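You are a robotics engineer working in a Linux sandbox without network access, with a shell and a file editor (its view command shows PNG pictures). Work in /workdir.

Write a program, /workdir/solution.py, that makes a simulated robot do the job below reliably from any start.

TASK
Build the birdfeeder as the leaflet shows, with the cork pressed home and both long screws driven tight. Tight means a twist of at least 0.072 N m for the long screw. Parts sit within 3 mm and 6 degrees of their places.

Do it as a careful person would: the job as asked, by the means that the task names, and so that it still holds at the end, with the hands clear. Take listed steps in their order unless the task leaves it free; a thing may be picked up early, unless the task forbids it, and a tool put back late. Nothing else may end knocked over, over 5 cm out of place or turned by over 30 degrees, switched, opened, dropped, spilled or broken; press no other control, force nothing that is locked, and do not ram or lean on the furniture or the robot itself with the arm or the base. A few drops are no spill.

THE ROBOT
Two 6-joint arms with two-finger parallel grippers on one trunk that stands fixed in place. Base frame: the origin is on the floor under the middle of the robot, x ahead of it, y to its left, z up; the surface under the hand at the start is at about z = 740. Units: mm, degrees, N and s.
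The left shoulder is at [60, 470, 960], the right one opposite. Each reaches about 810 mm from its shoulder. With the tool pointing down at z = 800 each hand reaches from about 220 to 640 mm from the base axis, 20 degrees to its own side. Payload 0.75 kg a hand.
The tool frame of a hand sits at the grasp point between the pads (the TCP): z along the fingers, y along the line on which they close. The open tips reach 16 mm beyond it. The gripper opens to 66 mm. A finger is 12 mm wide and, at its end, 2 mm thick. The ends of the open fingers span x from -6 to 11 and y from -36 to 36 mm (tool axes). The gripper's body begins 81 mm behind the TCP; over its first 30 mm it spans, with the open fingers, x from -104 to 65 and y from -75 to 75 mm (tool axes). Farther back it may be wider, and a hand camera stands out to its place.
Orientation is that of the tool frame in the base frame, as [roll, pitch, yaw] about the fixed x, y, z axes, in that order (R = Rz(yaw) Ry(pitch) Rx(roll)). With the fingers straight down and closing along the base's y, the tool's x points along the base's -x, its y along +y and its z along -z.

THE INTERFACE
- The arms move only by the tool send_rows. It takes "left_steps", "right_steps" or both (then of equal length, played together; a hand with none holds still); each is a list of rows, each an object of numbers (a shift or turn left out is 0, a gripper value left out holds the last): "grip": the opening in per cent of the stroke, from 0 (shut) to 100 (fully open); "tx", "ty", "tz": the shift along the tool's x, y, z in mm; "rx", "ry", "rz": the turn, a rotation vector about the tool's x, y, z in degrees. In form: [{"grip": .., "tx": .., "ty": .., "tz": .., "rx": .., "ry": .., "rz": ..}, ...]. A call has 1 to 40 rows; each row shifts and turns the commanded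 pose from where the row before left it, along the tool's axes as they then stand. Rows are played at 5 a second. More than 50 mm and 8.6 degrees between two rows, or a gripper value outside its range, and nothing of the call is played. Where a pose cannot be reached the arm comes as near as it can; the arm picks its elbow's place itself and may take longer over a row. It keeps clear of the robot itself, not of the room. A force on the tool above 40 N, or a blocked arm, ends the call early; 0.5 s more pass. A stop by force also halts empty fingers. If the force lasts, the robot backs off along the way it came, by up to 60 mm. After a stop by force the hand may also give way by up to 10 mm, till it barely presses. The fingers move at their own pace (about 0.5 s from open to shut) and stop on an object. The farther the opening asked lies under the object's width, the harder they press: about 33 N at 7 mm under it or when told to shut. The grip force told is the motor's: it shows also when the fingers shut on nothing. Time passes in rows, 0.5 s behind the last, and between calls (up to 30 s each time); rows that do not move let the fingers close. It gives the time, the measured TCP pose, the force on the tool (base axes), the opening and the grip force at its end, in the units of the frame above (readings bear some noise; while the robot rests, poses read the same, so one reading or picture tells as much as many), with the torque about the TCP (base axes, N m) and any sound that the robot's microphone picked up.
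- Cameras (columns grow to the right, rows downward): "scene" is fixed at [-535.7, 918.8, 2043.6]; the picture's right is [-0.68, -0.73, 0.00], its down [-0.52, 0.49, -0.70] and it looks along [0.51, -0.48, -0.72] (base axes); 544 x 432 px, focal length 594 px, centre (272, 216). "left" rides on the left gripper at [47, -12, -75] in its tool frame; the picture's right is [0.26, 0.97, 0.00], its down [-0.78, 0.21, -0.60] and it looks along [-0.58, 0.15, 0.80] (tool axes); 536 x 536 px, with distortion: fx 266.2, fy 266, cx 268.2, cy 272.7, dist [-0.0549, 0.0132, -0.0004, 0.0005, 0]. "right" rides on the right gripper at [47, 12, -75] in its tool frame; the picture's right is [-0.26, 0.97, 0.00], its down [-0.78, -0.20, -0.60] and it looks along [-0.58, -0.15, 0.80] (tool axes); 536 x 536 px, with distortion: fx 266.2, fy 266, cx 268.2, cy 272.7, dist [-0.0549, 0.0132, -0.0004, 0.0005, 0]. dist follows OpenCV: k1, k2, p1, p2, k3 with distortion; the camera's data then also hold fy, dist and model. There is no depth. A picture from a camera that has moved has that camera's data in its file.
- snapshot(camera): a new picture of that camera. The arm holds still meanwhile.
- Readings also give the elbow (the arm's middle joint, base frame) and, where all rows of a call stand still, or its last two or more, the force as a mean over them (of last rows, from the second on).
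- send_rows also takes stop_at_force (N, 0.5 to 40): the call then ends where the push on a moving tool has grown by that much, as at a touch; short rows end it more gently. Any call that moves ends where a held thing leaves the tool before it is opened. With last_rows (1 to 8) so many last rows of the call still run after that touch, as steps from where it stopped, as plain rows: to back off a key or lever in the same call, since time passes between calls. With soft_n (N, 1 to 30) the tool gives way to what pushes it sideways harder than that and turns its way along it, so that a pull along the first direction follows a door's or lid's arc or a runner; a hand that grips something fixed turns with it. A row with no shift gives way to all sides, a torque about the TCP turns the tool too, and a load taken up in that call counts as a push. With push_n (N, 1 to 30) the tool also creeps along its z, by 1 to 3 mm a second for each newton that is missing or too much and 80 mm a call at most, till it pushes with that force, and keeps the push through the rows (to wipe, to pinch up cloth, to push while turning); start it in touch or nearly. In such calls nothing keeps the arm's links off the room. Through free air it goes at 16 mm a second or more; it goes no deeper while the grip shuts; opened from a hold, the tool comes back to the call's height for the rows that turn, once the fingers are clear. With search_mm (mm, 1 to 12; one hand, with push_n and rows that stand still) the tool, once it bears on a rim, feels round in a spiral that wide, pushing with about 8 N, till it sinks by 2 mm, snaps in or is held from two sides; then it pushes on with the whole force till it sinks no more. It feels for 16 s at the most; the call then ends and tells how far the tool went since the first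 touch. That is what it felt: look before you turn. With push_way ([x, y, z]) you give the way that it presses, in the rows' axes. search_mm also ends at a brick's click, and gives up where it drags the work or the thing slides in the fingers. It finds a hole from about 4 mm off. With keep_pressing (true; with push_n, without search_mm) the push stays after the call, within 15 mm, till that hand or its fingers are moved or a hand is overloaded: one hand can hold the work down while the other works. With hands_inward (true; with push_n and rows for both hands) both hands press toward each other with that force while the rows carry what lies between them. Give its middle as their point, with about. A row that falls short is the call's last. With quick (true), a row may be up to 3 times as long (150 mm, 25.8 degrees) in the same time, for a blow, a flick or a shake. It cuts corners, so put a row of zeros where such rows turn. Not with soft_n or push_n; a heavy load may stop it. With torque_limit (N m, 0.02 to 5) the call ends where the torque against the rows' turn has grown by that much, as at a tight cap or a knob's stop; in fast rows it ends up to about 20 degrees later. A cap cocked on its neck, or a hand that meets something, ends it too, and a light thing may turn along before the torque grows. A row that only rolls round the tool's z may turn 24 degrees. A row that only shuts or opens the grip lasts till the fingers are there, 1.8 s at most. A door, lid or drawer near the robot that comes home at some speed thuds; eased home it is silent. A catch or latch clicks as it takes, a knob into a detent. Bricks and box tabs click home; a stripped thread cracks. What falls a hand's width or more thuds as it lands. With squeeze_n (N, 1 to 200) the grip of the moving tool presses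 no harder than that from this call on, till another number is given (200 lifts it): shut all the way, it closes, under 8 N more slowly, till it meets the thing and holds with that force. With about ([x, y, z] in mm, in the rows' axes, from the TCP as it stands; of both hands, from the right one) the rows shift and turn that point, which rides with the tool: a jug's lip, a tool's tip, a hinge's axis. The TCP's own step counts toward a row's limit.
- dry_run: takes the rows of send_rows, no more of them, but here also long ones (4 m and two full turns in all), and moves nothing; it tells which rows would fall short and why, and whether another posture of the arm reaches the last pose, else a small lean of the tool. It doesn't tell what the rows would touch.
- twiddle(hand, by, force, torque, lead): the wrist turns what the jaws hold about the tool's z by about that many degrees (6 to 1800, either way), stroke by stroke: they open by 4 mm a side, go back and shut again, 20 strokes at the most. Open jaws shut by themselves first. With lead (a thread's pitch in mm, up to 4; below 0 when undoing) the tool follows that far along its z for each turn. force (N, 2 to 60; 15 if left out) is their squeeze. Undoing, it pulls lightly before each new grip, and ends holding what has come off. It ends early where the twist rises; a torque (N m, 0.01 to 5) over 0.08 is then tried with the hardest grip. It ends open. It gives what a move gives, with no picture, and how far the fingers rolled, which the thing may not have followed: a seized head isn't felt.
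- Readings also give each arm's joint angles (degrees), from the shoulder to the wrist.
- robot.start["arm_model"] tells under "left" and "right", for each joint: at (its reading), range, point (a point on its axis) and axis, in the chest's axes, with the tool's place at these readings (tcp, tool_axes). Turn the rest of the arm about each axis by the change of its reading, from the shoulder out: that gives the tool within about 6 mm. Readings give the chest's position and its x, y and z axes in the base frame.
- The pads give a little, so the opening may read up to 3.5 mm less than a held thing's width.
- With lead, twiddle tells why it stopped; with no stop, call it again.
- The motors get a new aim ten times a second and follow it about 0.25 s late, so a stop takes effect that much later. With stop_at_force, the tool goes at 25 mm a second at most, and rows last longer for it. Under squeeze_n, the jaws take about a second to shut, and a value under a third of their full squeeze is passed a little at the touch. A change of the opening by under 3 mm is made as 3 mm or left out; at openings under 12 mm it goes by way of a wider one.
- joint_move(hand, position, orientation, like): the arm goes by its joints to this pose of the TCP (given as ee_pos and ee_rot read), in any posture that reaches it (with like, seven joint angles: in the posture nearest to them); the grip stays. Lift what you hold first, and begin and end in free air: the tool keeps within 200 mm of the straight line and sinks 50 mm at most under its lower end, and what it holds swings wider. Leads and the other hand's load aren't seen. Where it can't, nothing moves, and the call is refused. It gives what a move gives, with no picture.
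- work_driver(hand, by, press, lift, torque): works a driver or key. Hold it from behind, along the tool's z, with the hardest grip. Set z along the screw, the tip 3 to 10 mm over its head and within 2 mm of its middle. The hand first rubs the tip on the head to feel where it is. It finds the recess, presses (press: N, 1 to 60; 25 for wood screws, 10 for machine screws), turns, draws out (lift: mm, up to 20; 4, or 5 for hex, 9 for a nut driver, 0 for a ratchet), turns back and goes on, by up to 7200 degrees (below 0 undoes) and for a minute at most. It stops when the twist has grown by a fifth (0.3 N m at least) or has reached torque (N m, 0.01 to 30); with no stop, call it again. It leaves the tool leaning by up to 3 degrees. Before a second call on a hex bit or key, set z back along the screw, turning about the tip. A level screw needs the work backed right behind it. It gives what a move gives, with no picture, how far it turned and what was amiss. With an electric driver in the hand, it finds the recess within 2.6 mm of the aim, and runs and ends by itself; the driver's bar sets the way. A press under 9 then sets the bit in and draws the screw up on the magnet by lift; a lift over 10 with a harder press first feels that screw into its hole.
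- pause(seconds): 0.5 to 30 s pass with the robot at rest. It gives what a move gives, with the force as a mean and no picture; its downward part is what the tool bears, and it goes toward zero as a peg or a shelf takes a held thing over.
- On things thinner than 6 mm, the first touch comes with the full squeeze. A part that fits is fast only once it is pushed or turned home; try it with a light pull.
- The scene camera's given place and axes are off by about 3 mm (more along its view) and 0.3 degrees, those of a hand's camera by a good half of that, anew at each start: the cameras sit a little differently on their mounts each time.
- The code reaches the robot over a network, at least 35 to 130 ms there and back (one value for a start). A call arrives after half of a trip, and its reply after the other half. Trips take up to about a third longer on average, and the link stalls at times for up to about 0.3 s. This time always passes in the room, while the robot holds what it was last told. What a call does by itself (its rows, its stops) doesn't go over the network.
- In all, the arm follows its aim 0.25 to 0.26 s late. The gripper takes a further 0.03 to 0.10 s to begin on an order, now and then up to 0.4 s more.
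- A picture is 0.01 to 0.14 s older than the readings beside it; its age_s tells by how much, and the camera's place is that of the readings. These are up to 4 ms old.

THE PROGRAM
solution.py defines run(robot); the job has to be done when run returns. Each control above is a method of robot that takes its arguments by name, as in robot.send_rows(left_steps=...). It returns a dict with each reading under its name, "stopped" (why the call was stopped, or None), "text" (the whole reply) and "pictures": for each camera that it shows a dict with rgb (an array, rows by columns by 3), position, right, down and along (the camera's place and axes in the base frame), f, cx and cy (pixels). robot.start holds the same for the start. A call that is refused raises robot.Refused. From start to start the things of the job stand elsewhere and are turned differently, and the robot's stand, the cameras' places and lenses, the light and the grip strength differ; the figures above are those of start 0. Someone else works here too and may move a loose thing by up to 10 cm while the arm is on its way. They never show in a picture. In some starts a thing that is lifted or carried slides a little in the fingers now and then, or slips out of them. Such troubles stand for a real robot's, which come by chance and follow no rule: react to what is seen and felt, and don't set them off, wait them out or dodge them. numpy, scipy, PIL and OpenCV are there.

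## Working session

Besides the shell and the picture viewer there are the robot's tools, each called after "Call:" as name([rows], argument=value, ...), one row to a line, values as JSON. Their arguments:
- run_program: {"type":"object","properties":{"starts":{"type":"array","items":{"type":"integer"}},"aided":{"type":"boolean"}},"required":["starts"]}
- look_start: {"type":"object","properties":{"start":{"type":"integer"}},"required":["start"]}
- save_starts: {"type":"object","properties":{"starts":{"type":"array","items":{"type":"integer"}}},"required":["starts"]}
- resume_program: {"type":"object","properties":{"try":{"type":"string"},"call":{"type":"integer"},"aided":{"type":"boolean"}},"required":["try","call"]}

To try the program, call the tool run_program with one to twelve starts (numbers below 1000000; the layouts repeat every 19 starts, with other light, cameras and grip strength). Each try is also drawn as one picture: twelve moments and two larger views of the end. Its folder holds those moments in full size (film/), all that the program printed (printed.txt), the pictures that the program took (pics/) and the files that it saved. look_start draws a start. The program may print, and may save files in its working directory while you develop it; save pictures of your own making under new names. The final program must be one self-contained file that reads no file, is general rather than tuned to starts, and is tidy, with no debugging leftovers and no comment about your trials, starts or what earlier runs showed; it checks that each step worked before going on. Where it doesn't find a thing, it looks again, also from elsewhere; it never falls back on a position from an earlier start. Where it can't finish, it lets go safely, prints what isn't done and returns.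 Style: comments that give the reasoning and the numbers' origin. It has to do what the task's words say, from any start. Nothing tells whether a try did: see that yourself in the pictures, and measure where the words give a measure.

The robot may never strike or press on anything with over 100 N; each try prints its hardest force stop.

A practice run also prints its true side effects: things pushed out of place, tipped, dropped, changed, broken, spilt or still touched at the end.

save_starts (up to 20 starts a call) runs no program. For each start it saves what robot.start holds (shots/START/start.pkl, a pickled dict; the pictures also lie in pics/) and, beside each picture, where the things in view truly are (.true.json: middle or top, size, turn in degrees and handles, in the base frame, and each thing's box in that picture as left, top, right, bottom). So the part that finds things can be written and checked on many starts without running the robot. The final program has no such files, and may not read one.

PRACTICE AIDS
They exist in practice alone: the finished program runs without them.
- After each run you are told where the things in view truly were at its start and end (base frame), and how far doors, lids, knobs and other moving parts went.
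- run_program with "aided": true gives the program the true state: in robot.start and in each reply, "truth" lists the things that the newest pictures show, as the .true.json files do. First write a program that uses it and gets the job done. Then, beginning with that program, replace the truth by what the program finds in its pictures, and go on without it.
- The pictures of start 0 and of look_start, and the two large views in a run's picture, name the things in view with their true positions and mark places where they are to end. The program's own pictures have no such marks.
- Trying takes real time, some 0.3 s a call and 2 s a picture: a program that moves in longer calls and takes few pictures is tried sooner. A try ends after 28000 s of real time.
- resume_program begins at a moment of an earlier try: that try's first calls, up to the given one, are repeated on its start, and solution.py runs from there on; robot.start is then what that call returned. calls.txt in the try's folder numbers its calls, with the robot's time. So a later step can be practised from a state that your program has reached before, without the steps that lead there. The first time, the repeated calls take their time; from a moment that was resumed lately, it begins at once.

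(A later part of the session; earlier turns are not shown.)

```bash
cd /workdir; cat src/m_job.py
```

```text
# ----------------------------------------------------------------------------
# The job.
# ----------------------------------------------------------------------------
# The base is where neither arm reaches all of it, so it is drawn near, with its ridge across the
# robot's front: there the left arm reaches both gables' seats and the right arm the roof's.
SITE = np.array([338.0, 30.0])
TIGHT = 0.072            # N m, as the task asks
WRIST_FRICTION = 0.12    # N m; with nothing to resist, the wrist's twist reads up to 0.08
FOOTPRINT = Shape([box(-110, 110, -107.3, 107.3, 0, 28, False)], step=8)


class Job(Handling):
    def __init__(self, robot):
        super().__init__(robot)
        self.fast = []        # the cork once it is home, and the screws once they are tight

    def loose(self):
        return [t for t in self.bench.things if t.parent is None and t.kind in SEATS]

    def seats(self, kind, feeder=None):
        feeder = self.feeder(kind) if feeder is None else feeder
        taken = [t.seat for t in self.bench.of(kind) if t.seat is not None]
        free = [seat for seat in SEATS[kind] if all(np.linalg.norm((seat - other)[:3, 3]) > 10 for other in taken)]
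        # A screw slides the last part of its way by itself: lower down, the fingers would meet the hanger.
        short = 58 if kind is SCREW else 0
        return [Goal(feeder @ seat @ likeness, kind.entry, seat, likeness, short) for seat in free for likeness in likenesses(kind)]

    def spots(self, thing, way=()):
        """Free places on the table, off the base's way, from which a hand can later take the thing to its seat."""
        kind, at = thing.kind, thing.pose()[:2, 3]
        if kind in (PANE, SCREW, DRIVER):
            return []  # they do not stand by themselves
        seats, onward = self.seats(kind, way[-1] if way else None), []
        for hand, grasp in itertools.product(self.bench.hands, grasps(kind, False)):
            cost = grasp.cost + min(strain(hand, shifted(seat.T @ grasp.T, (seat.entry + HOVER) * EZ)) for seat in seats)
            if cost < 8 and not grasp.rough:
                onward.append((cost, hand, grasp))
        onward = sorted(onward, key=lambda option: option[0])[:40]
        solids = self.bench.solids([thing]) + [(FOOTPRINT, T) for T in way]
        grid = [np.array([x, y]) for x in range(265, 581, 35) for y in range(-440, 521, 40)]
        goals = []
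        for xy, yaw in itertools.product(grid, range(0, kind.symmetry, 45)):
            T = flat(*xy, TABLE, yaw) @ kind.rests[0]
            if all(gap(thing.shape, T, *solid, 25) >= 25 for solid in solids):
                later = min((cost + strain(hand, T @ grasp.T) for cost, hand, grasp in onward), default=0)
                goals.append(Goal(T, 0, cost=later + np.linalg.norm(xy - at) / 200 + (max(310 - xy[0], 0) / 40) ** 2))
        goals.sort(key=lambda goal: goal.cost)
        return [Goal(goal.T @ likeness, 0, cost=goal.cost) for goal in goals[:120] for likeness in likenesses(kind)]

    def recover(self):
        """After trouble: notes what has left the fingers, and draws the hands back from what they touch."""
        for hand in self.bench.hands:
            thing = hand.held
            if thing and not hand.grasp.holds(hand.width):
                thing.pass_to(None, spread(10, 10))
                thing.lost, hand.held = True, None
            if self.bench.space(hand, postures=[]).room(hand.q, hand.width, hand.load()) < 10:
                hand.go(shifted(hand.pose(), 30 * EZ) if hand.held else hand.standoff(hand.pose(), 40), touch=True)

    def persist(self, what, done, step, tries=8):
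        """Repeats a step, which goes on from however things then stand, till done() holds."""
        for _ in range(tries):
            if done():
                return
            checkpoint(self, what)  # DEV
            try:
                for thing in self.bench.things:
                    if thing.lost:
                        self.survey.find_again(thing)
                if not done():
                    step()
            except Trouble as trouble:
                print(f'{what}: {trouble}')
                note('TROUBLE', what, trouble)  # DEV
                self.recover()
        if not done():
            raise Trouble(f'gave up on {what}')

    def move(self, thing, goals, limit=60.0):
        """Takes the thing, if it is not held yet, to one of the goals; False if no grasp serves for any."""
        chosen = plan(self.bench, thing, goals, limit) if goals else None
        if chosen:
            hand, grasp, goal = chosen
            if hand.held is None:
                self.take(hand, thing, grasp)
            if hand.held is thing:
                (self.set_down if goal.seat is None else self.seat)(hand, goal)
        return bool(chosen)

    def fit(self, kind):
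        """Seats one more part of the kind. One that only an awkward grasp takes there goes by way of the
        table, and so does one that has failed to go in twice."""
        waiting = [t for t in self.bench.of(kind) if t.seat is None]
        thing = min(waiting, key=lambda t: -t.pose()[0, 3])
        limits, failures = iter([15]), itertools.count(1)

        def step():
            if thing.parent in self.bench.hands and next(failures) % 2 == 0:
                self.put_away(thing.parent)
            elif not (self.move(thing, self.seats(kind), next(limits, 60)) or self.move(thing, self.spots(thing))
                      or self.move(thing, self.seats(kind))):
                raise Trouble('it is out of reach')

        self.persist(f'the {kind.name}', lambda: thing.seat is not None, step, 10)

    def fit_all(self, kind):
        while any(thing.seat is None for thing in self.bench.of(kind)):
            self.fit(kind)

    def ways(self):
        """Ways for the base to a site, as (cost, poses, loose things in the way); the cheapest is returned."""
        start, loose = self.base.pose(), self.loose()
        fixed = self.bench.solids(loose + [self.base])
        margins = [min(6, gap(FOOTPRINT, start, *solid) - 1) for solid in fixed]
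        nearest = wrap(-90 - yaw_of(start), 180)
        options = []
        for dx, dy, turned, bend, (begin, end) in itertools.product(
                (-10, 0, 10, 25), range(-50, 31, 10), [nearest] + [nearest - math.copysign(180, nearest)] * (abs(nearest) > 50),
                ((0, 0), (0, -40), (0, 40), (-50, 0)), ((0, 1), (0, 0.5), (0.5, 1))[:3 if abs(nearest) > 15 else 1]):
            cost = (dx / 12) ** 2 + (dy / 20) ** 2 + abs(turned) / 60 + np.abs(bend).sum() / 80 + 0.3 * (end - begin < 1)
            options.append((cost, SITE + (dx, dy), turned, np.array(bend), begin, end))
        best = (math.inf, None, None)
        for cost, site, turned, bend, begin, end in sorted(options, key=lambda option: option[0]):
            if cost >= best[0]:
                break
            way = [flat(*start[:2, 3] + t * (site - start[:2, 3]) + 4 * t * (1 - t) * bend, TABLE,
                        yaw_of(start) + turned * np.clip((t - begin) / (end - begin), 0, 1)) for t in np.linspace(0, 1, 15)[1:]]
            onward = [shifted(way[-1], -by * EY) for by in (60, 120, 180)]
            if all(gap(FOOTPRINT, T, *solid, 6) >= margin for T in way[::-1] + onward for solid, margin in zip(fixed, margins)):
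                blocking = [t for t in loose if any(gap(FOOTPRINT, T, t.shape, t.pose(), 12) < 12 for T in way)]
                cost += sum(1 if t.kind is WEDGE else 4 for t in blocking)
                if cost < best[0]:
                    best = (cost, way, blocking)
        if best[1] is None:
            raise Trouble('there is no free way for the base')
        note('way', best[0], best[1][-1][:2, 3], [t.kind.name for t in best[2]])  # DEV
        return best[1:]

    def drag(self, way):
        """Takes the base by a wall and slides it as far along the way as one grasp allows."""
        options = []
        for hand in self.bench.hands:
            planner = Planner(self.bench, hand, self.base)
            for grasp in grasps(BASE, False):
                strains = [strain(hand, T @ grasp.T) for T in [self.base.pose()] + way]
                joints = [hand.joints_for(T @ grasp.T) for T in [self.base.pose()] + way]
                count = next((k for k, q in enumerate(joints) if q is None or k and np.abs(q - joints[k - 1]).max() > 40), len(joints)) - 1
                if count > 0:
                    # Pulled off its line of travel, the base twists in the fingers.
                    lever = np.cross(unit(way[-1][:3, 3] - self.base.pose()[:3, 3]), self.base.pose()[:3, :3] @ grasp.T[:3, 3])[2]
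                    cost = grasp.cost + max(strains[:count + 1]) + (lever / 50) ** 2 + (len(way) - count) + 8 * (count < len(way))
                    options.append((cost, planner, grasp, count))
        best, least = None, math.inf
        for cost, planner, grasp, count in sorted(options, key=lambda option: option[0]):
            if cost < least:
                last = way[count - 1] @ grasp.T
                cost += planner.taking(grasp) + planner.crowding(
                    planner.after, [(T @ grasp.T, grasp.opening, ()) for T in way[count - 1::-3]]
                    + [(planner.hand.standoff(last, grasp.depth + 10), grasp.opening, ())])
            if cost < least:
                best, least = (planner.hand, grasp, count), cost
        if best is None:
            raise Trouble('the base is out of reach')
        hand, grasp, count = best
        note('drag', hand.name, least, grasp.T[:3, 3], count)  # DEV
        self.bench.make_way(hand, [hand.joints_for(T @ grasp.T) for T in way[count - 1::-3]])
        if self.reach_for(hand, self.base, grasp):
            self.close_on(hand, self.base, grasp)
            hand.held = None
            try:
                path = [hand.joints_for(T @ inv(self.base.T), 1.0) for T in way[:count]]
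                hand.follow([q for q in path if q is not None], STEADY, touch=True)
            finally:
                hand.held = self.base
                self.let_go(hand, None, spread(1, 1))
                T = self.base.pose()
                self.base.put(None, flat(*T[:2, 3], TABLE, yaw_of(T)), lying(BASE, 4, 3))
            self.base.lost = not self.look([hand], self.base)
            note('dragged', self.base.T[:3, 3], yaw_of(self.base.T))  # DEV

    def base_near(self):
        T = self.base.pose()
        dx, dy = T[:2, 3] - SITE
        return not self.base.lost and -18 < dx < 32 and -58 < dy < 38 and abs(wrap(yaw_of(T) + 90, 180)) < 7

    def bring_base(self):
        def step():
            way, blocking = self.ways()
            blocking = [hand.held for hand in self.bench.hands if hand.held] + sorted(blocking, key=lambda t: t.kind is not WEDGE)
            if not blocking:
                self.drag(way)
            elif not (blocking[0].kind is WEDGE and self.move(blocking[0], self.seats(WEDGE), 9)):
                if not self.move(blocking[0], self.spots(blocking[0], way)):
                    raise Trouble(f'the {blocking[0].kind.name} is in the way and out of reach')

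        self.persist('the base', self.base_near, step, 14)

    def touch(self, thing, touches, shove=np.zeros(3)):
        """Brings the fingers' ends to the best of some poses at the thing, from which they can also go on
        by the shove. Returns that hand and pose, or None if the thing was not where it was thought."""
        options = [(touch.cost + max(strain(hand, shifted(thing.pose() @ touch.T, by)) for by in (shove, 20 * EZ)), hand, touch)
                   for hand in self.bench.hands if hand.held is None for touch in touches]
        planners, best, least = {hand: Planner(self.bench, hand, thing) for hand in self.bench.hands}, None, 60.0
        for cost, hand, touch in sorted(options, key=lambda option: option[0]):
            if cost < least:
                poses = [shifted(thing.pose() @ touch.T, share * shove) for share in (0.33, 0.67, 1)]
                cost += planners[hand].taking(touch) + planners[hand].crowding(planners[hand].after, [(T, touch.opening, ()) for T in poses])
            if cost < least:
                best, least = (hand, touch), cost
        if best is None:
            raise Trouble(f'the {thing.kind.name} is out of reach')
        note('touch', best[0].name, least, tw(inv(DOWN_T) @ best[1].T)[3:])  # DEV
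        self.bench.make_way(best[0], [best[0].joints_for(shifted(thing.pose() @ best[1].T, shove))])
        return best if self.reach_for(best[0], thing, best[1]) else None

    def press(self, hand, force):
        """Presses straight down; tells whether something snapped. The robot's own pressing ends at 30 N. For
        more, the hand is sent 60 mm down, which the force stop cuts short at some 50 N."""
        way = hand.firm_way()
        if force <= 30:
            reply = hand.send([{}] * 12, push_n=force, push_way=way.tolist())
        else:
            reply = hand.send([dict(zip(('tx', 'ty', 'tz'), (force / 8 * way).tolist()))] * 8)
        note('press', force, reply['stopped'], reply[hand.name + '_force'])  # DEV
        hand.withdraw(-35 * way)
        return 'snap' in (reply.get('heard') or '')

    def press_cork(self):
        """The cork snaps as it goes home, and the loose roof may slide under the push."""
        (cork,), (roof,) = self.bench.of(CORK), self.bench.of(ROOF)
        touches = [Grasp((0, 0, 26 + 5 * abs(math.sin(pitch * DEG))), yaw, pitch, 0, 14, 14, 12, cost=(pitch / 12) ** 2)
                   for yaw in range(0, 360, 30) for pitch in range(-30, 31, 10)]
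        forces = iter((30, 50, 60, 70, 70, 70))

        def step():
            self.fit_all(ROOF)
            hand, touch = self.touch(cork, touches) or (None, None)
            if hand:
                force = next(forces)
                snapped = self.press(hand, force)
                hand.go(hand.standoff(hand.pose(), 30), width=OPENING)
                self.belief.loosen(roof.block, lying(ROOF, 2, 1))
                self.belief.loosen(cork.block, spread((0.5, 0.5, 2), (2, 2, 0.1)))
                self.review(roof, self.base, cork)
                # Home, the cap's underside lies on the ridge; vision then has it within a millimetre.
                proud = (cork.T - inv(roof.seat) @ cork.seat)[2, 3]
                note('pressed', snapped, proud, tw(inv(roof.seat) @ roof.T))  # DEV
                if snapped or force > 50 and proud < 1:
                    self.fast.append(cork)
                if misfit(roof.shape, roof.T, roof.seat).max() > 1.8:
                    roof.seat = None

        self.persist('pressing the cork', lambda: cork in self.fast, step, 5)
        self.fit_all(ROOF)

    def heads(self, screw, shove=np.zeros(3)):
        """The driver's poses on the screw's head."""
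        head = flat(*apply(screw.pose(), (0, 0, SCREW_LENGTH)) + shove)
        return [Goal(head @ flat(0, 0, 0, yaw), 0, np.eye(4), flat(0, 0, 0, yaw), kept=True) for yaw in range(0, 360, 30)]

    def short_of_reach(self, limit):
        """How far the feeder has to go to the right for the right arm to stand the driver on both screws
        within that limit of strain."""
        hand, grasp = self.bench.right, grasps(DRIVER, False)[0]
        for by in range(0, 300, 5):
            hovers = [[shifted(goal.T @ grasp.T, HOVER * EZ) for goal in self.heads(screw, -by * EY)] for screw in self.bench.of(SCREW)]
            if all(min(strain(hand, T) for T in poses) < limit for poses in hovers):
                return by
        raise Trouble('the driver cannot reach the screws')

    def push_feeder(self):
        """Both open fingers push low on the end wall, which keeps the feeder straight."""
        def step():
            end = math.copysign(1, self.base.pose()[1, 0])
            touches = [Grasp((end * 119, 0, 14), 90 + 90 * end * s, s * pitch, 0, OPENING, OPENING, 20, cost=-2)
                       for s in SIGNS for pitch in (35, 45, 55)]
            distance = self.short_of_reach(0.2)
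            shove = -end * self.base.pose()[:3, 0]
            hand, touch = self.touch(self.base, touches, (distance + 7) * shove) or (None, None)
            if hand:
                start = self.base.pose()
                try:
                    hand.go(shifted(start @ touch.T, (distance + 7) * shove), STEADY / 2, touch=True)
                finally:
                    gone = max((hand.pose() - start @ touch.T)[:3, 3] @ shove - 7, 0)
                    self.base.put(None, shifted(start, gone * shove), lying(BASE, 4, 3))
                hand.go(hand.standoff(hand.pose(), 75))
                self.base.lost = not self.look([hand], self.base)
                note('pushed', self.base.T[:3, 3], yaw_of(self.base.T))  # DEV

        self.persist('pushing the feeder', lambda: not self.base.lost and self.short_of_reach(0.9) == 0, step, 4)

    def run_driver(self, approach):
        """The driver runs while its bit is pressed on, at some 250 degrees a second, till its clutch slips.
        The wrist then bears the screw's twist; tells whether that is enough."""
        hand = approach.hand
        way = hand.firm_way(hand.held.T[:3, 3])
        try:
            for _ in range(10):
                reply = hand.send([{}] * 10, push_n=8, push_way=way.tolist())
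                note('drive', reply['stopped'], reply[hand.name + '_wrist_torque'], reply[hand.name + '_force'], tw(inv(approach.place()) @ hand.held.pose()))  # DEV
                if reply['stopped'] or approach.miss() > 6:
                    return False
                if reply[hand.name + '_wrist_torque'][2] > TIGHT + WRIST_FRICTION and approach.height() < -4:
                    return True
            return False
        finally:
            hand.withdraw(-35 * way)

    def drive(self, screw):
        (driver,), (roof,), (hanger,) = (self.bench.of(kind) for kind in (DRIVER, ROOF, HANGER))

        def head():
            return flat(*apply(screw.pose(), (0, 0, SCREW_LENGTH)))

        def step():
            chosen = plan(self.bench, driver, self.heads(screw), 60)
            if chosen is None:
                raise Trouble('the driver cannot reach')
            hand, grasp, goal = chosen
            if hand.held is None:
                self.take(hand, driver, grasp)
            if hand.held is driver:
                approach = Approach(self, hand, goal, head, [self.base, roof, hanger, screw])
                approach.align(5, 1.2)
                approach.observe()
                approach.align(4, 1.0)
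                approach.go(-3)
                if self.run_driver(approach):
                    self.fast.append(screw)
                else:
                    self.belief.loosen(screw.block, spread((0.5, 0.5, 2), (0.1, 0.1, 0.1)))

        self.persist('driving a screw', lambda: screw in self.fast, step, 5)

    def put_away(self, hand):
        """What the hand holds goes back where it came from, or onto a free place of the table."""
        thing = hand.held
        if thing:
            step = functools.partial(self.put_back, hand) if thing.home else lambda: self.move(thing, self.spots(thing))
            self.persist(f'putting the {thing.kind.name} away', lambda: hand.held is None, step, 4)

    def drive_screws(self):
        self.push_feeder()
        for screw in self.bench.of(SCREW):
            self.belief.loosen(screw.block, spread((0.1, 0.1, 0.5), (0.3, 0.3, 0.1)))
            self.review(screw, *self.bench.of(HANGER), *self.bench.of(ROOF))
            note('head', tw(inv(screw.seat) @ screw.T), sds(self.belief.doubt(self.base, screw)))  # DEV
        for screw in sorted(self.bench.of(SCREW), key=lambda screw: screw.pose()[1, 3]):
            self.drive(screw)
        self.put_away(self.bench.right)

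    def take_stock(self):
        self.survey.take_stock()
        self.base = self.survey.base

    def clear_hands(self):
        for hand in self.bench.hands:
            try:
                self.put_away(hand)
                self.bench.park(hand)
            except Trouble as trouble:
                print(f'Not clear: {trouble}')

    def run(self):
        steps = [('finding the kit', self.take_stock), ('placing the base', self.bring_base)]
        for kind in SEATS:
            steps.append((f'fitting the {kind.name}', functools.partial(self.fit_all, kind)))
            if kind is CORK:
                steps.append(('pressing the cork', self.press_cork))
        steps.append(('driving the screws', self.drive_screws))
        steps = steps[getattr(self, 'stage', 0):]  # DEV
        try:
            while steps:
                steps[0][1]()
                steps.pop(0)
                self.stage = getattr(self, 'stage', 0) + 1  # DEV
        except Trouble as trouble:
            print(f'Stopped: {trouble}. Not done: ' + ', '.join(name for name, _ in steps) + '.')
        self.clear_hands()
        if not steps:
            print('The birdfeeder is built.')


def run(robot):
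    Job(robot).run()
```

```bash
cd /workdir; cat src/k_plan.py src/c_parts.py
```

```text
# ----------------------------------------------------------------------------
# Plans: which hand takes a thing by which grasp, so that it can also put it in its place.
# ----------------------------------------------------------------------------
HOVER = 22.0   # mm over the entry at which a carried part is first measured
LOOK = 55.0    # mm farther back than just clear, from where a thing is first looked at


class Grasp:
    """T: the tool in the thing's frame; the fingers meet it at the point, `beyond` mm behind their ends.
    size: its width there. depth: how far the fingers must draw back to be clear of it. A flat thing
    that is taken askew is held by two edges only: that does for setting it aside, not for seating it."""

    def __init__(self, point, yaw, pitch, roll, size, opening, depth, cost=0.0, beyond=0.0, round_=False):
        self.contact = TIP - beyond * EZ
        self.T = pose(point, facing(yaw, pitch, roll)) @ pose(-self.contact)
        self.size, self.opening, self.depth = size, opening, depth / math.cos(pitch * DEG)
        self.cost = cost + (pitch / 28) ** 2 + (roll / (16 if round_ else 6)) ** 2
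        self.rough = abs(roll) > 6 and not round_

    def holds(self, width):
        """The opening reads up to 3.5 mm less than a held thing's width."""
        return max(self.size - (12 if self.rough else 4.5), 0.6) < width < self.size + 3


@functools.lru_cache(None)
def grasps(kind, odd):
    """The usual grasps lie on a grid of hand angles. For tight places there are 2000 odd ones, drawn from
    between its lines, with the fingers less wide open. The fingers' ends are 10 mm wide, so a pitched hand
    is raised by 5 mm times the pitch's sine."""
    random = np.random.default_rng(0)

    def both(*values):
        return sorted({s * value for value in values for s in SIGNS})

    def each(*choices):
        """Lists stand for ranges, tuples for alternatives."""
        if not odd:
            return itertools.product(*choices)
        return zip(*(random.uniform(c[0], c[-1], 2000) if isinstance(c, list) else random.choice(c, 2000) for c in choices))

    def sin(degrees):
        return abs(math.sin(degrees * DEG))

    around, spare = both(*range(0, 181, 30)), [0, 6][:1 + odd]
    if kind is BASE:
        return ([Grasp((x, s * 71, 18.5 + 5 * sin(pitch)), yaw, pitch, 0, 8, 22, 18)
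                 for x, s, yaw, pitch in each(both(0, 45), SIGNS, (0, 180), both(0, 15, 30))]
                + [Grasp((s * 106, y, 18.5 + 5 * sin(pitch)), yaw, pitch, 0, 8, 22, 18)
                   for y, s, yaw, pitch in each(both(30), SIGNS, (90, 270), both(0, 15, 30))])
    if kind is WEDGE:
        # Rolled by over 12 degrees, the upper finger meets the slope, which lies nearer the middle.
        return [Grasp((0, -0.23 * (roll - np.clip(roll, -12, 12)) * math.cos(yaw * DEG),
                       max(7.3, 2 + (27.5 - less / 2) * sin(roll)) + 5 * sin(pitch)), yaw, pitch, roll, 40, 52 - less, 34)
                for yaw, pitch, roll, less in each((0, 180), both(0, 10, 20, 30, 40), both(0, 4, 8, 18, 32), spare)]
    if kind is PERCH:
        # The lower finger must stay off the table, which leaves less of it beyond the perch's axis.
        return [Grasp((0, 0, 0), yaw, pitch, roll, 12, opening, 18, round_=True,
                      beyond=min(3.5, 5.3 - (opening / 2 + 1.5) * sin(roll) - 5 * sin(pitch)))
                for yaw, pitch, roll in each((0, 180), both(0, 12, 24), both(0, 8, 16, 24, 32))
                for opening in [max(24 - abs(roll) / 4, 17)]]
    if kind is GABLE:
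        return [Grasp((0, 0, 76), yaw, pitch, roll, 18, 36 - less, 33)
                for yaw, pitch, roll, less in each((90, 270), both(0, 10, 20, 30), both(0, 5), spare)]
    if kind is PANE:
        return [Grasp((0, 0, 50), yaw, pitch, 0, 3, 20, 27) for yaw, pitch in each((0, 180), both(0, 15, 30))]
    if kind is ROOF:
        return [Grasp((0, 0, 32 + 5 * sin(pitch)), yaw, pitch, roll, 44, 58 - less, 19)
                for yaw, pitch, roll, less in each((0, 180), both(0, 12, 24, 34), both(0, 4), spare)]
    if kind is CORK:
        return [Grasp((0, 0, 13.5 + 5 * sin(pitch)), yaw, pitch, roll, 34, 49 - less, 19)
                for yaw, pitch, roll, less in each(around, both(0, 12, 24, 36), both(10 * odd), spare)]
    if kind is HANGER:
        # By the ring's faces; or by its rim, which lets the hand lean across the hanger as well.
        return ([Grasp((0, 0, 39.5 + 5 * sin(pitch)), yaw, pitch, 0, 4.8, 22, 31)
                 for yaw, pitch in each((0, 180), both(0, 12, 24, 36, 45))]
                + [Grasp((0, 0, 49.7), yaw, pitch, roll, 25, 40 - less, 28, cost=3, round_=True,
                         beyond=min(7, 9.5 - (21.5 - less / 2) * sin(roll)))
                   for yaw, pitch, roll, less in each((90, 270), both(12, 24, 36, 45), both(20 * odd), spare)])
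    if kind is SCREW:
        # From the side, under the head, so that the pads hold the shaft itself.
        return [Grasp((0, 0, 108), yaw, pitch * s, 0, 4, 24, 22, cost=-2, beyond=7)
                for yaw, pitch, s in each(around, [40, 55], SIGNS)]
    # The driver, by its pads; from right behind, unless only a leaning hand can draw it out.
    return [Grasp((0, 0, 138 + abs(pitch) / 3), yaw, pitch, 0, 42, 64, 90, cost=abs(pitch) / 4)
            for pitch, yaw in each([0] if not odd else both(16), (-90, 90))]


def likenesses(kind):
    """The turns of a thing that make no difference to it."""
    if kind is PERCH:
        return [pose(axes=turn(EZ, yaw) @ turn(EX, roll)) for yaw in (0, 180) for roll in range(-32, 33, 8)]
    return [flat(0, 0, 0, yaw) for yaw in range(0, 360, max(kind.symmetry, 30))]


# Seats leave half a millimetre of play and the arms scatter by more, so a part goes in as by hand: tilted
# and off to one side, one corner first, which then slides to the seat's wall and leads the rest. The
# arm's springiness keeps the forces at a few newtons.
# For each kind: its long axis, the height below which it is safely in, and its poses over the seat as
# (shift along, shift across at the low end and at the high end, height of each end, roll in degrees).
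STROKES = {
    WEDGE: (EX, 3.8, ((3, 2.5, 2.5, 12, 19, 3), (3, 2.5, 2.5, 5.5, 12.5, 3), (-3, 2.5, 2.5, 5.5, 12.5, 3),
                      (-2, 2.5, 2.5, 2, 2, 3), (-1, -3, -3, 2, 2, 3), (0, 0, 0, 0, 0, 0))),
    PERCH: (EX, 5.0, ((3.5, 0, 0, 13, 22, 0), (3.5, 0, 0, 4, 13, 0), (-3.5, 0, 0, 4, 13, 0), (-2, 0, 0, 1, 2, 0),
                      (0, 0, 0, 0, 0, 0))),
    GABLE: (EY, 3.0, ((3, 2.5, 2.5, 12, 19.5, 3), (3, 2.5, 2.5, 6, 13.5, 3), (3, -3, -3, 5.5, 13, 3),
                      (-3, -1, -1, 5, 12.5, 1.5), (-2, 0, 0, 2, 4, 0), (0, 0, 0, -2, -2, 0))),
    # A gable leans outward under a tenth of a newton and falls back by itself. So each end of a pane is
    # lowered clear of its gable, pushed against the face beside the groove, and swept sideways till the
    # groove falls onto it. The first end pushes its gable 7 mm out of the way to let the second down.
    PANE: (EX, 63.0, ((9, 3.5, 3.5, 78, 92, 0), (9, 3.5, 3.5, 63, 80, 0), (2, 3.5, 3.5, 63, 80, 0), (2, -3.5, 0, 63, 80, 0),
                      (-8, 0, 4, 62, 79, 0), (-8, 0, 4, 60, 62, 0), (-1, 0, 4, 60, 61, 0), (-1, 0, -4, 60, 60, 0),
                      (0, 0, 0, 57, 57, 0))),
}


@functools.lru_cache(None)
def stroke(kind, sign):
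    """The part's poses in its seat's frame; the sign tells which end goes first."""
    axis, _, rows = STROKES[kind]
    along, across, length = sign * axis, np.cross(EZ, axis), 2 * kind.shape.half @ axis
    poses = []
    for shift, low_y, high_y, low_z, high_z, roll in rows:
        low, high = across * low_y + EZ * low_z, across * high_y + EZ * high_z
        axes = turn(np.cross(along, high - low), 1 / DEG / length) @ turn(np.cross(across, EZ), roll)
        poses.append(pose(shift * along + (low + high) / 2, axes))
    return poses


class Goal:
    """Where a thing is let go: `short` mm over the pose T, after it has come down by `entry`.
    seat: that place in the base's frame, if it is one of the feeder's. kept: a tool is not let go there."""

    def __init__(self, T, entry, seat=None, likeness=np.eye(4), short=0.0, cost=0.0, kept=False):
        self.T, self.entry, self.seat, self.likeness, self.short = T, entry, seat, likeness, short
        self.cost, self.kept = cost, kept


def strain(hand, T):
    """A cost for a stretched arm, which sags, and for a wrist near straight or far rolled, which swings."""
    span = np.linalg.norm(T[:3, 3] - WRIST * T[:3, 2] - hand.shoulder)
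    q = hand.joints_for(T) if span < REACH + 15 else None
    if q is None:
        return math.inf
    return (max(span - 550, 0) / 30) ** 2 + (max(30 - q[4], 0) / 12) ** 2 + (max(abs(q[3]) - 60, 0) / 30) ** 2


class Planner:
    """For one hand, in the room as it is; the other arm will make way."""

    def __init__(self, bench, hand, thing):
        self.hand, self.thing, self.memory = hand, thing, {}
        self.before, self.after = bench.space(hand, postures=[]), bench.space(hand, [thing], postures=[])

    def crowding(self, space, legs):
        """legs: (tool pose or None, opening, load)."""
        cost = 0.0
        for T, width, load in legs:
            q = None if T is None else self.hand.joints_for(T)
            cost += math.inf if q is None else space.crowding(q, width, load)
            if cost == math.inf:
                break
        return cost

    def taking(self, grasp):
        if grasp not in self.memory:
            hand, T = self.hand, self.thing.pose() @ grasp.T
            cost = self.crowding(self.before, [(T, grasp.opening, ())] + [
                (hand.standoff(T, grasp.depth + more), width, ())
                for more, width in ((0, grasp.opening), (LOOK / 2, OPENING), (LOOK, OPENING))])
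            if cost < math.inf:
                lifted = shifted(T, self.thing.kind.lift * EZ)
                cost += self.crowding(self.after, [(lifted, grasp.size, ())]) + max(strain(hand, lifted) - strain(hand, T), 0)
            self.memory[grasp] = cost
        return self.memory[grasp]

    def candidates(self, odd, limit):
        """(Cost, grasp) for the grasps within reach; of the odd ones only the 25 that take the thing best."""
        costs = [(grasp.cost + strain(self.hand, self.thing.pose() @ grasp.T), grasp) for grasp in grasps(self.thing.kind, odd)]
        costs = sorted((option for option in costs if option[0] < limit), key=lambda option: option[0])
        if not odd:
            return costs
        kept = []
        for cost, grasp in costs:
            if cost < limit and cost + self.taking(grasp) < limit:
                kept = sorted(kept + [(cost, grasp)], key=lambda option: option[0] + self.taking(option[1]))[:25]
                limit = kept[-1][0] + self.taking(kept[-1][1]) if len(kept) == 25 else limit
        return kept

    def placing(self, grasp, held, goal):
        T = shifted(goal.T @ held, goal.short * EZ)
        key = (np.rint(T[:3] * (20, 20, 20, 1)) + 0.0).tobytes()
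        if key not in self.memory:
            opening, load = min(grasp.opening, grasp.size + 10), [(self.thing.shape, inv(held))]
            legs = [(T, opening, ()), (shifted(goal.T @ held, (goal.entry + HOVER) * EZ), grasp.size, load)]
            if not goal.kept:
                legs.append((self.hand.standoff(T, grasp.depth + 10), opening, ()))
            self.memory[key] = self.crowding(self.after, legs)
            if goal.seat is not None and self.thing.kind in STROKES:
                start, tool = goal.T @ inv(goal.likeness), goal.likeness @ held
                self.memory[key] += min(max(strain(self.hand, start @ move @ tool) for move in stroke(self.thing.kind, sign))
                                        for sign in SIGNS) / 2
        return self.memory[key]


def plan(bench, thing, goals, limit):
    """The hand, grasp and goal of least cost, or None. A thing that is held already keeps its grasp. The
    odd grasps come in where the usual ones cost over 10."""
    holder = thing.parent if thing.parent in bench.hands else None
    planners, best = [Planner(bench, hand, thing) for hand in ([holder] if holder else bench.hands)], None
    for odd in (False, True):
        options = []
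        for planner in planners:
            hand = planner.hand
            for cost, grasp in [(0, hand.grasp)] if holder else planner.candidates(odd, limit):
                held = inv(thing.T) if holder else grasp.T
                for goal in goals:
                    if goal.seat is None or not grasp.rough:
                        hover = shifted(goal.T @ held, (goal.entry + HOVER) * EZ)
                        swing = angle_between(hover[:3, 0], (thing.pose() @ held)[:3, 0]) / 400
                        options.append((cost + goal.cost + strain(hand, hover) + swing, planner, grasp, held, goal))
        for cost, planner, grasp, held, goal in sorted(options, key=lambda option: option[0]):
            if cost >= limit:
                break
            cost += 0 if holder else planner.taking(grasp)
            if cost < limit:
                cost += planner.placing(grasp, held, goal)
            if cost < limit:
                best, limit = (planner.hand, grasp, goal), cost
        if holder or limit <= 10:
            break
    if best: note('plan', thing.kind.name, best[0].name, 'cost', float(limit), 'grasp', tw(inv(DOWN_T) @ best[1].T)[3:], 'odd' * (best[1] not in grasps(thing.kind, False)), 'goal', best[2].T[:3, 3], yaw_of(best[2].T), best[2].short)  # DEV
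    return best


def watch_points(bench, watcher, thing, T, anchor, postures=None):
    """(The doubt in mm that it leaves, joint angles), best first, for each place from which a hand's camera
    shows a thing at the pose T against the anchor that it goes into. If the other hand holds the thing,
    that one will take up the postures, and its own picture counts too."""
    hand = bench.other(watcher)
    space = bench.space(watcher, postures=postures)
    tool = T @ inv(thing.T) if postures else hand.pose()
    others = [(t.shape, t.pose()) for t in bench.things
              if t is not thing and t is not anchor and np.linalg.norm((t.pose() - T)[:2, 3]) < 280]
    subjects = [(thing.shape, T), (anchor.shape, anchor.pose())]
    # What counts is the end that goes in. But of a screw in its hole only the head shows, at a known height.
    sunk = thing.kind is SCREW and not postures
    corners = apply(T, thing.shape.corners)
    heights = corners[:, 2] * (-1 if sunk else 1)
    foot = corners[heights < heights.min() + 7]
    moves = np.vstack([np.c_[np.eye(3), -skew(point)] * [[1], [1], [0.5]] for point in foot]) / math.sqrt(len(foot))

    def information(point, gripper):
        back, doubt = inv(point.pose()), 0
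        for (shape, at), other in zip(subjects, subjects[::-1]):
            rows = point.visible(shape, back @ at, [(s, back @ To) for s, To in others + gripper + [other]], stride=3)
            weight = np.diag((spread((5, 5, 0.1), 0.01) if sunk and shape is thing.shape else spread(5, 5)) ** -2.0)
            if len(rows) > 3:
                edges = Edges(point.lens, rows, back @ at, 3 * shape.step)
                # Some 0.4 of the edges in sight are found, and too few make no match.
                weight = weight + edges.J.T @ (edges.weights(0.4)[:, None] * edges.J) * (4 * 0.4 * edges.share.sum() > FEWEST)
            doubt = doubt + adjoint(at) @ np.linalg.inv(weight) @ adjoint(at).T
        return np.linalg.inv(doubt)

    own = information(Viewpoint(hand, postures[0], hand.width), []) if postures else 0
    point, camera = Viewpoint(watcher, watcher.q, OPENING), watcher.camera_on_hand()
    # The picture is freest some 12 degrees above its middle.
    sight = camera[:3, :3] @ (0, -math.sin(12 * DEG), math.cos(12 * DEG))
    candidates = [watcher.q] + [
        watcher.joints_for(pose(foot.mean(0) + 10 * EZ, facing(yaw, pitch)) @ pose(-distance * sight - camera[:3, 3]), margin=8)
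        for yaw, pitch, distance in itertools.product(range(0, 360, 30), (15, 33, 50), (145, 175) if sunk else (180, 250, 320))]
    rated = []
    for point.q in candidates:
        if point.q is not None and point.q[4] > 15 and space.room(point.q, OPENING, enough=30) >= (30 if postures else BERTH):
            doubt = moves @ np.linalg.inv(own + information(point, [(hand.gripper(), tool)])) @ moves.T
            effort = 1 + np.abs(point.q - watcher.q).max() / 1000 + 0.15 * (point.q is not watcher.q)
            rated.append(((math.sqrt(np.trace(doubt)) + 0.15) * effort, point.q))
    note('watch', watcher.name, len(rated), np.sort([r[0] for r in rated])[:3])  # DEV
    return sorted(rated, key=lambda rating: rating[0])


# ----------------------------------------------------------------------------
# The kit. Sizes are in mm, measured in close pictures of the parts. A thing's frame lies in the
# middle of its underside as it stands, with x along the feeder's ridge (a perch's: on its axis).
# ----------------------------------------------------------------------------
TABLE = 740.0
SIGNS = (-1, 1)
FLOOR = 16.0                     # the tray's floor
GABLE_X = 75.0                   # gables and screws stand this far from the middle
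GABLE_HEIGHT = 100.0
RIDGE = FLOOR + GABLE_HEIGHT + 18.2   # the top of the roof's ridge board
FOOT = 2.2                       # the hanger's foot
SCREW_LENGTH, SCREW_HEAD = 132.0, 4.0
THREAD = FLOOR + SCREW_LENGTH - SCREW_HEAD - RIDGE - FOOT   # a screw stands on the floor and is driven this far


def on_table(x, y, z):
    """Edges on the table are lost in their own shadow."""
    return z < 0.5


def base_shape():
    prisms = [box(-110, 110, -75, 75, 0, FLOOR)]
    for s in SIGNS:
        prisms += [box(-110, 110, s * 67, s * 75, FLOOR, 28), box(s * 102, s * 110, -67, 67, FLOOR, 28),
                   box(s * 59.5, s * 65.5, -56.5, 56.5, FLOOR, 25), box(s * 84.5, s * 90.5, -56.5, 56.5, FLOOR, 25),
                   box(-59.5, 59.5, s * 20.8, s * 25.2, FLOOR, 21)]
        for t in SIGNS:
            prisms += [box(s * 65.5, s * 84.5, t * 50.5, t * 56.5, FLOOR, 25), box(s * 86, s * 110, t * 75, t * 107.3, 0, 10),
                       box(s * 86, s * 110, t * 80.7, t * 87.5, 10, 20), box(s * 86, s * 110, t * 100.5, t * 107.3, 10, 20),
                       box(s * 103, s * 110, t * 87.5, t * 100.5, 10, 20)]
    return Shape(prisms, [((s * GABLE_X, 0, FLOOR), EZ, 2.7, True) for s in SIGNS], skip=on_table)


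def gable_shape():
    """The grooves, 4.4 wide and 6 deep, are in the +x face."""
    def outline(*ys):
        return [(ys[-1], 0), (ys[0], 0)] + [(y, min(100, 100 - 0.462 * (abs(y) - 22))) for y in ys]

    prisms = [Prism(outline(-50, -22, 22, 50), 0, -9, 3), Prism(outline(-34, -22, 22, 34), 0, 3, 9)]
    for s in SIGNS:
        prisms += [Prism(outline(s * 38.4, s * 50), 0, 3, 9), box(3, 9, s * 34, s * 38.4, 0, 22.5)]
    return Shape(prisms, [((0, 0, 100), EZ, 3.35, True)], step=2.5)


def roof_shape():
    prisms = [box(-110, 110, -22, 22, 24.2, 42)]
    prisms += [Prism([(s * 22, 24.2), (s * 73.9, 0), (s * 74, 6.7), (s * 22, 31.1)], 0, -110, 110) for s in SIGNS]
    return Shape(prisms, [((x, 0, 42), EZ, r, True) for x, r in ((-GABLE_X, 3.7), (0, 13.5), (GABLE_X, 3.7))])


def hanger_shape():
    prisms, rings = [box(-60.4, 60.4, -11.9, 11.9, 35.6, 37.6), drum(12.5, 1, -2.4, 2.4, (49.7, 0))], []
    for s in SIGNS:
        prisms += [box(s * 60.4, s * 62.4, -11.9, 11.9, 0, 37.6), box(s * 62.4, s * 88, -11.9, 11.9, 0, FOOT)]
        rings += [((s * GABLE_X, 0, FOOT), EZ, 3.5, True), ((0, s * 2.4, 49.7), s * EY, 12.5, False),
                  ((0, s * 2.4, 49.7), s * EY, 7.9, True)]
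    return Shape(prisms, rings, step=2)


def driver_shape():
    """From the bit's tip up: shaft, nose with the way bar, rounded body with a black pad on each x face."""
    c, r = 14.8, 6.2
    prisms = [Prism([(20.7, c), (c, 20.7), (-c, 20.7), (-20.7, c), (-20.7, -c), (-c, -20.7), (c, -20.7), (20.7, -c)],
                    2, 113, 219.5, False),
              drum(14, 2, 90, 113), drum(3, 2, 0, 90), box(-4.5, 4.5, -24, 24, 91, 102, False)]
    rods, lines = [((0, 0, 96), (0, 0, 112), 14.1, 14.1), ((0, 0, 20), (0, 0, 84), 3.1, 3.1)], []
    for s, t in itertools.product(SIGNS, SIGNS):
        z = 166.2 + t * (53.8 - r)
        rods += [((s * c, t * c, 112.4 + r), (s * c, t * c, 220 - r), r, r, (s, t, 0)),
                 ((s * c, -c, z), (s * c, c, z), r, r, (s, 0, t)), ((-c, s * c, z), (c, s * c, z), r, r, (0, s, t))]
        lines += [((s * 21, t * 13.6, 126.2), (s * 21, t * 13.6, 190.5), s * EX, s * EX),
                  ((s * 21, -13.6, 158.3 + t * 32.2), (s * 21, 13.6, 158.3 + t * 32.2), s * EX, s * EX)]
    return Shape(prisms, (), rods, lines, step=2.5)


def pane_rack_shape():
    rails = [box(-84.8, 84.8, s * 30 + t * 2.4, s * 30 + t * 10, 7.6, 27.8) for s in SIGNS for t in SIGNS]
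    return Shape([box(-84.8, 84.8, -49.7, 49.7, 0, 7.6)] + rails, skip=on_table)


def perch_rack_shape():
    prisms = [box(-62.3, 62.3, -5.8, 5.8, 0, 4.8)]
    for s in SIGNS:
        prisms += [box(s * 62.3, s * 78, -45, 45, 0, 9.7)]
        prisms += [box(s * 62.3, s * 78, c + t * 7.2, c + t * 11.6, 9.7, 15.7) for c in (-28.2, 28.2) for t in SIGNS]
    return Shape(prisms, skip=on_table)


class Kind:
    """colour: its class in View.colours. least: the support below which a fit is taken for chance, some 0.7
    of what a right one has. mass: kg, from its volume. symmetry: the turn about z that leaves it the same.
    lift: how far it must rise to come clear of a rack. entry: how deep it goes into its seat.
    rests: the poses in which it is found on the table."""

    def __init__(self, name, shape, colour, least, mass=0.0, symmetry=180, lift=25, entry=0, rests=(np.eye(4),)):
        self.name, self.shape, self.colour, self.least, self.mass = name, shape, colour, least, mass
        self.symmetry, self.lift, self.entry, self.rests = symmetry, lift, entry, rests


BASE = Kind('base', base_shape(), 'wood', 0.45, 0.35)
WEDGE = Kind('wedge', Shape([Prism([(-20, 0), (20, 0), (20, 12.7), (0, 31.8), (-20, 12.7)], 0, -59, 59)], step=2),
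             'wood', 0.2, 0.05, entry=9)
PERCH = Kind('perch', Shape([drum(6, 0, -102, 102)], [((s * 102, 0, 0), s * EX, 6, False) for s in SIGNS],
                            [((-102, 0, 0), (102, 0, 0), 6, 6)], step=2),
             'pale', 0.28, 0.015, entry=10, rests=(pose((0, 0, 6)), pose((0, 0, 15.7))))
GABLE = Kind('gable', gable_shape(), 'wood', 0.3, 0.09, symmetry=360, entry=9)
PANE = Kind('pane', Shape([box(-71.4, 71.4, -1.5, 1.5, 0, 68)], step=2.5,
                          skip=lambda x, y, z: (np.abs(x) > 68) & (np.abs(z - 34) > 31)),
            'grey', 0.22, 0.035, lift=32, entry=72)
ROOF = Kind('roof', roof_shape(), 'green', 0.4, 0.2, entry=6)
CORK = Kind('cork', Shape([drum(17, 2, 12, 23.3), drum(11.3, 2, 0, 12)],
                          [((0, 0, 23.2), EZ, 16.9, False), ((0, 0, 12.3), -EZ, 16.9, False)],
                          [((0, 0, 13), (0, 0, 22), 17, 17)], step=1.5), 'pale', 0.28, 0.005, symmetry=15, entry=12)
HANGER = Kind('hanger', hanger_shape(), 'grey', 0.25, 0.1)
SCREW = Kind('screw', Shape([drum(2, 2, 0, 128), drum(4.5, 2, 128, 132)],
                            [((0, 0, 131.8), EZ, 4.4, False), ((0, 0, 128), -EZ, 4.4, False), ((0, 0, 0.5), -EZ, 2.1, False)],
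                            [((0, 0, 2), (0, 0, 127), 2.35, 2.35), ((0, 0, 128), (0, 0, 132), 4.5, 4.5)], step=2),
             'grey', 0.18, 0.013, symmetry=15, lift=68, entry=RIDGE + FOOT - FLOOR)
DRIVER = Kind('driver', driver_shape(), 'red', 0.18, 0.3, lift=78, rests=(pose((0, 0, 6)),))
PANE_RACK = Kind('pane rack', pane_rack_shape(), 'pale', 0.33)
PERCH_RACK = Kind('perch rack', perch_rack_shape(), 'pale', 0.3)
SCREW_BLOCK = Kind('screw block', Shape([box(-46, 46, -20.3, 20.3, 0, 62)], skip=on_table), 'pale', 0.3)
DRIVER_BLOCK = Kind('driver block', Shape([box(-96, 96, -32, 32, 0, 70)],
                                          [((s * 41.5, 0, 70), EZ, 4, True) for s in SIGNS], skip=on_table), 'pale', 0.3)
HAND_DRIVER = Kind('hand driver', Shape([drum(18, 2, 90, 197), drum(3, 2, 70, 90)]), 'pale', 1.0)
LEAFLET = Kind('leaflet', Shape([Prism([(-96, 0), (96, 0), (57, 265)], 0, -210, 210, False)], step=6,
                                lines=[((s * 211, -93, 5), (s * 211, 55, 261), (0, -0.87, 0.5), s * EX) for s in SIGNS]
                                + [((-211, -93.5, 4.5), (211, -93.5, 4.5), (0, -0.87, 0.5), (0, -0.87, 0.5))]),
               'grey', 0.3, symmetry=360)

# Where the leaflet puts each part, in the base's frame.
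SEATS = {
    WEDGE: [flat(0, 0, FLOOR)],
    PERCH: [flat(0, s * 94, 16) for s in SIGNS],
    GABLE: [flat(-GABLE_X, 0, FLOOR), flat(GABLE_X, 0, FLOOR, 180)],
    PANE: [flat(0, 36.2, FLOOR + 22.5), flat(0, -36.2, FLOOR + 22.5, 180)],
    ROOF: [flat(0, 0, RIDGE - 42)],
    CORK: [flat(0, 0, RIDGE - 12)],
    HANGER: [flat(0, 0, RIDGE)],
    SCREW: [flat(s * GABLE_X, 0, FLOOR) for s in SIGNS],
}
```

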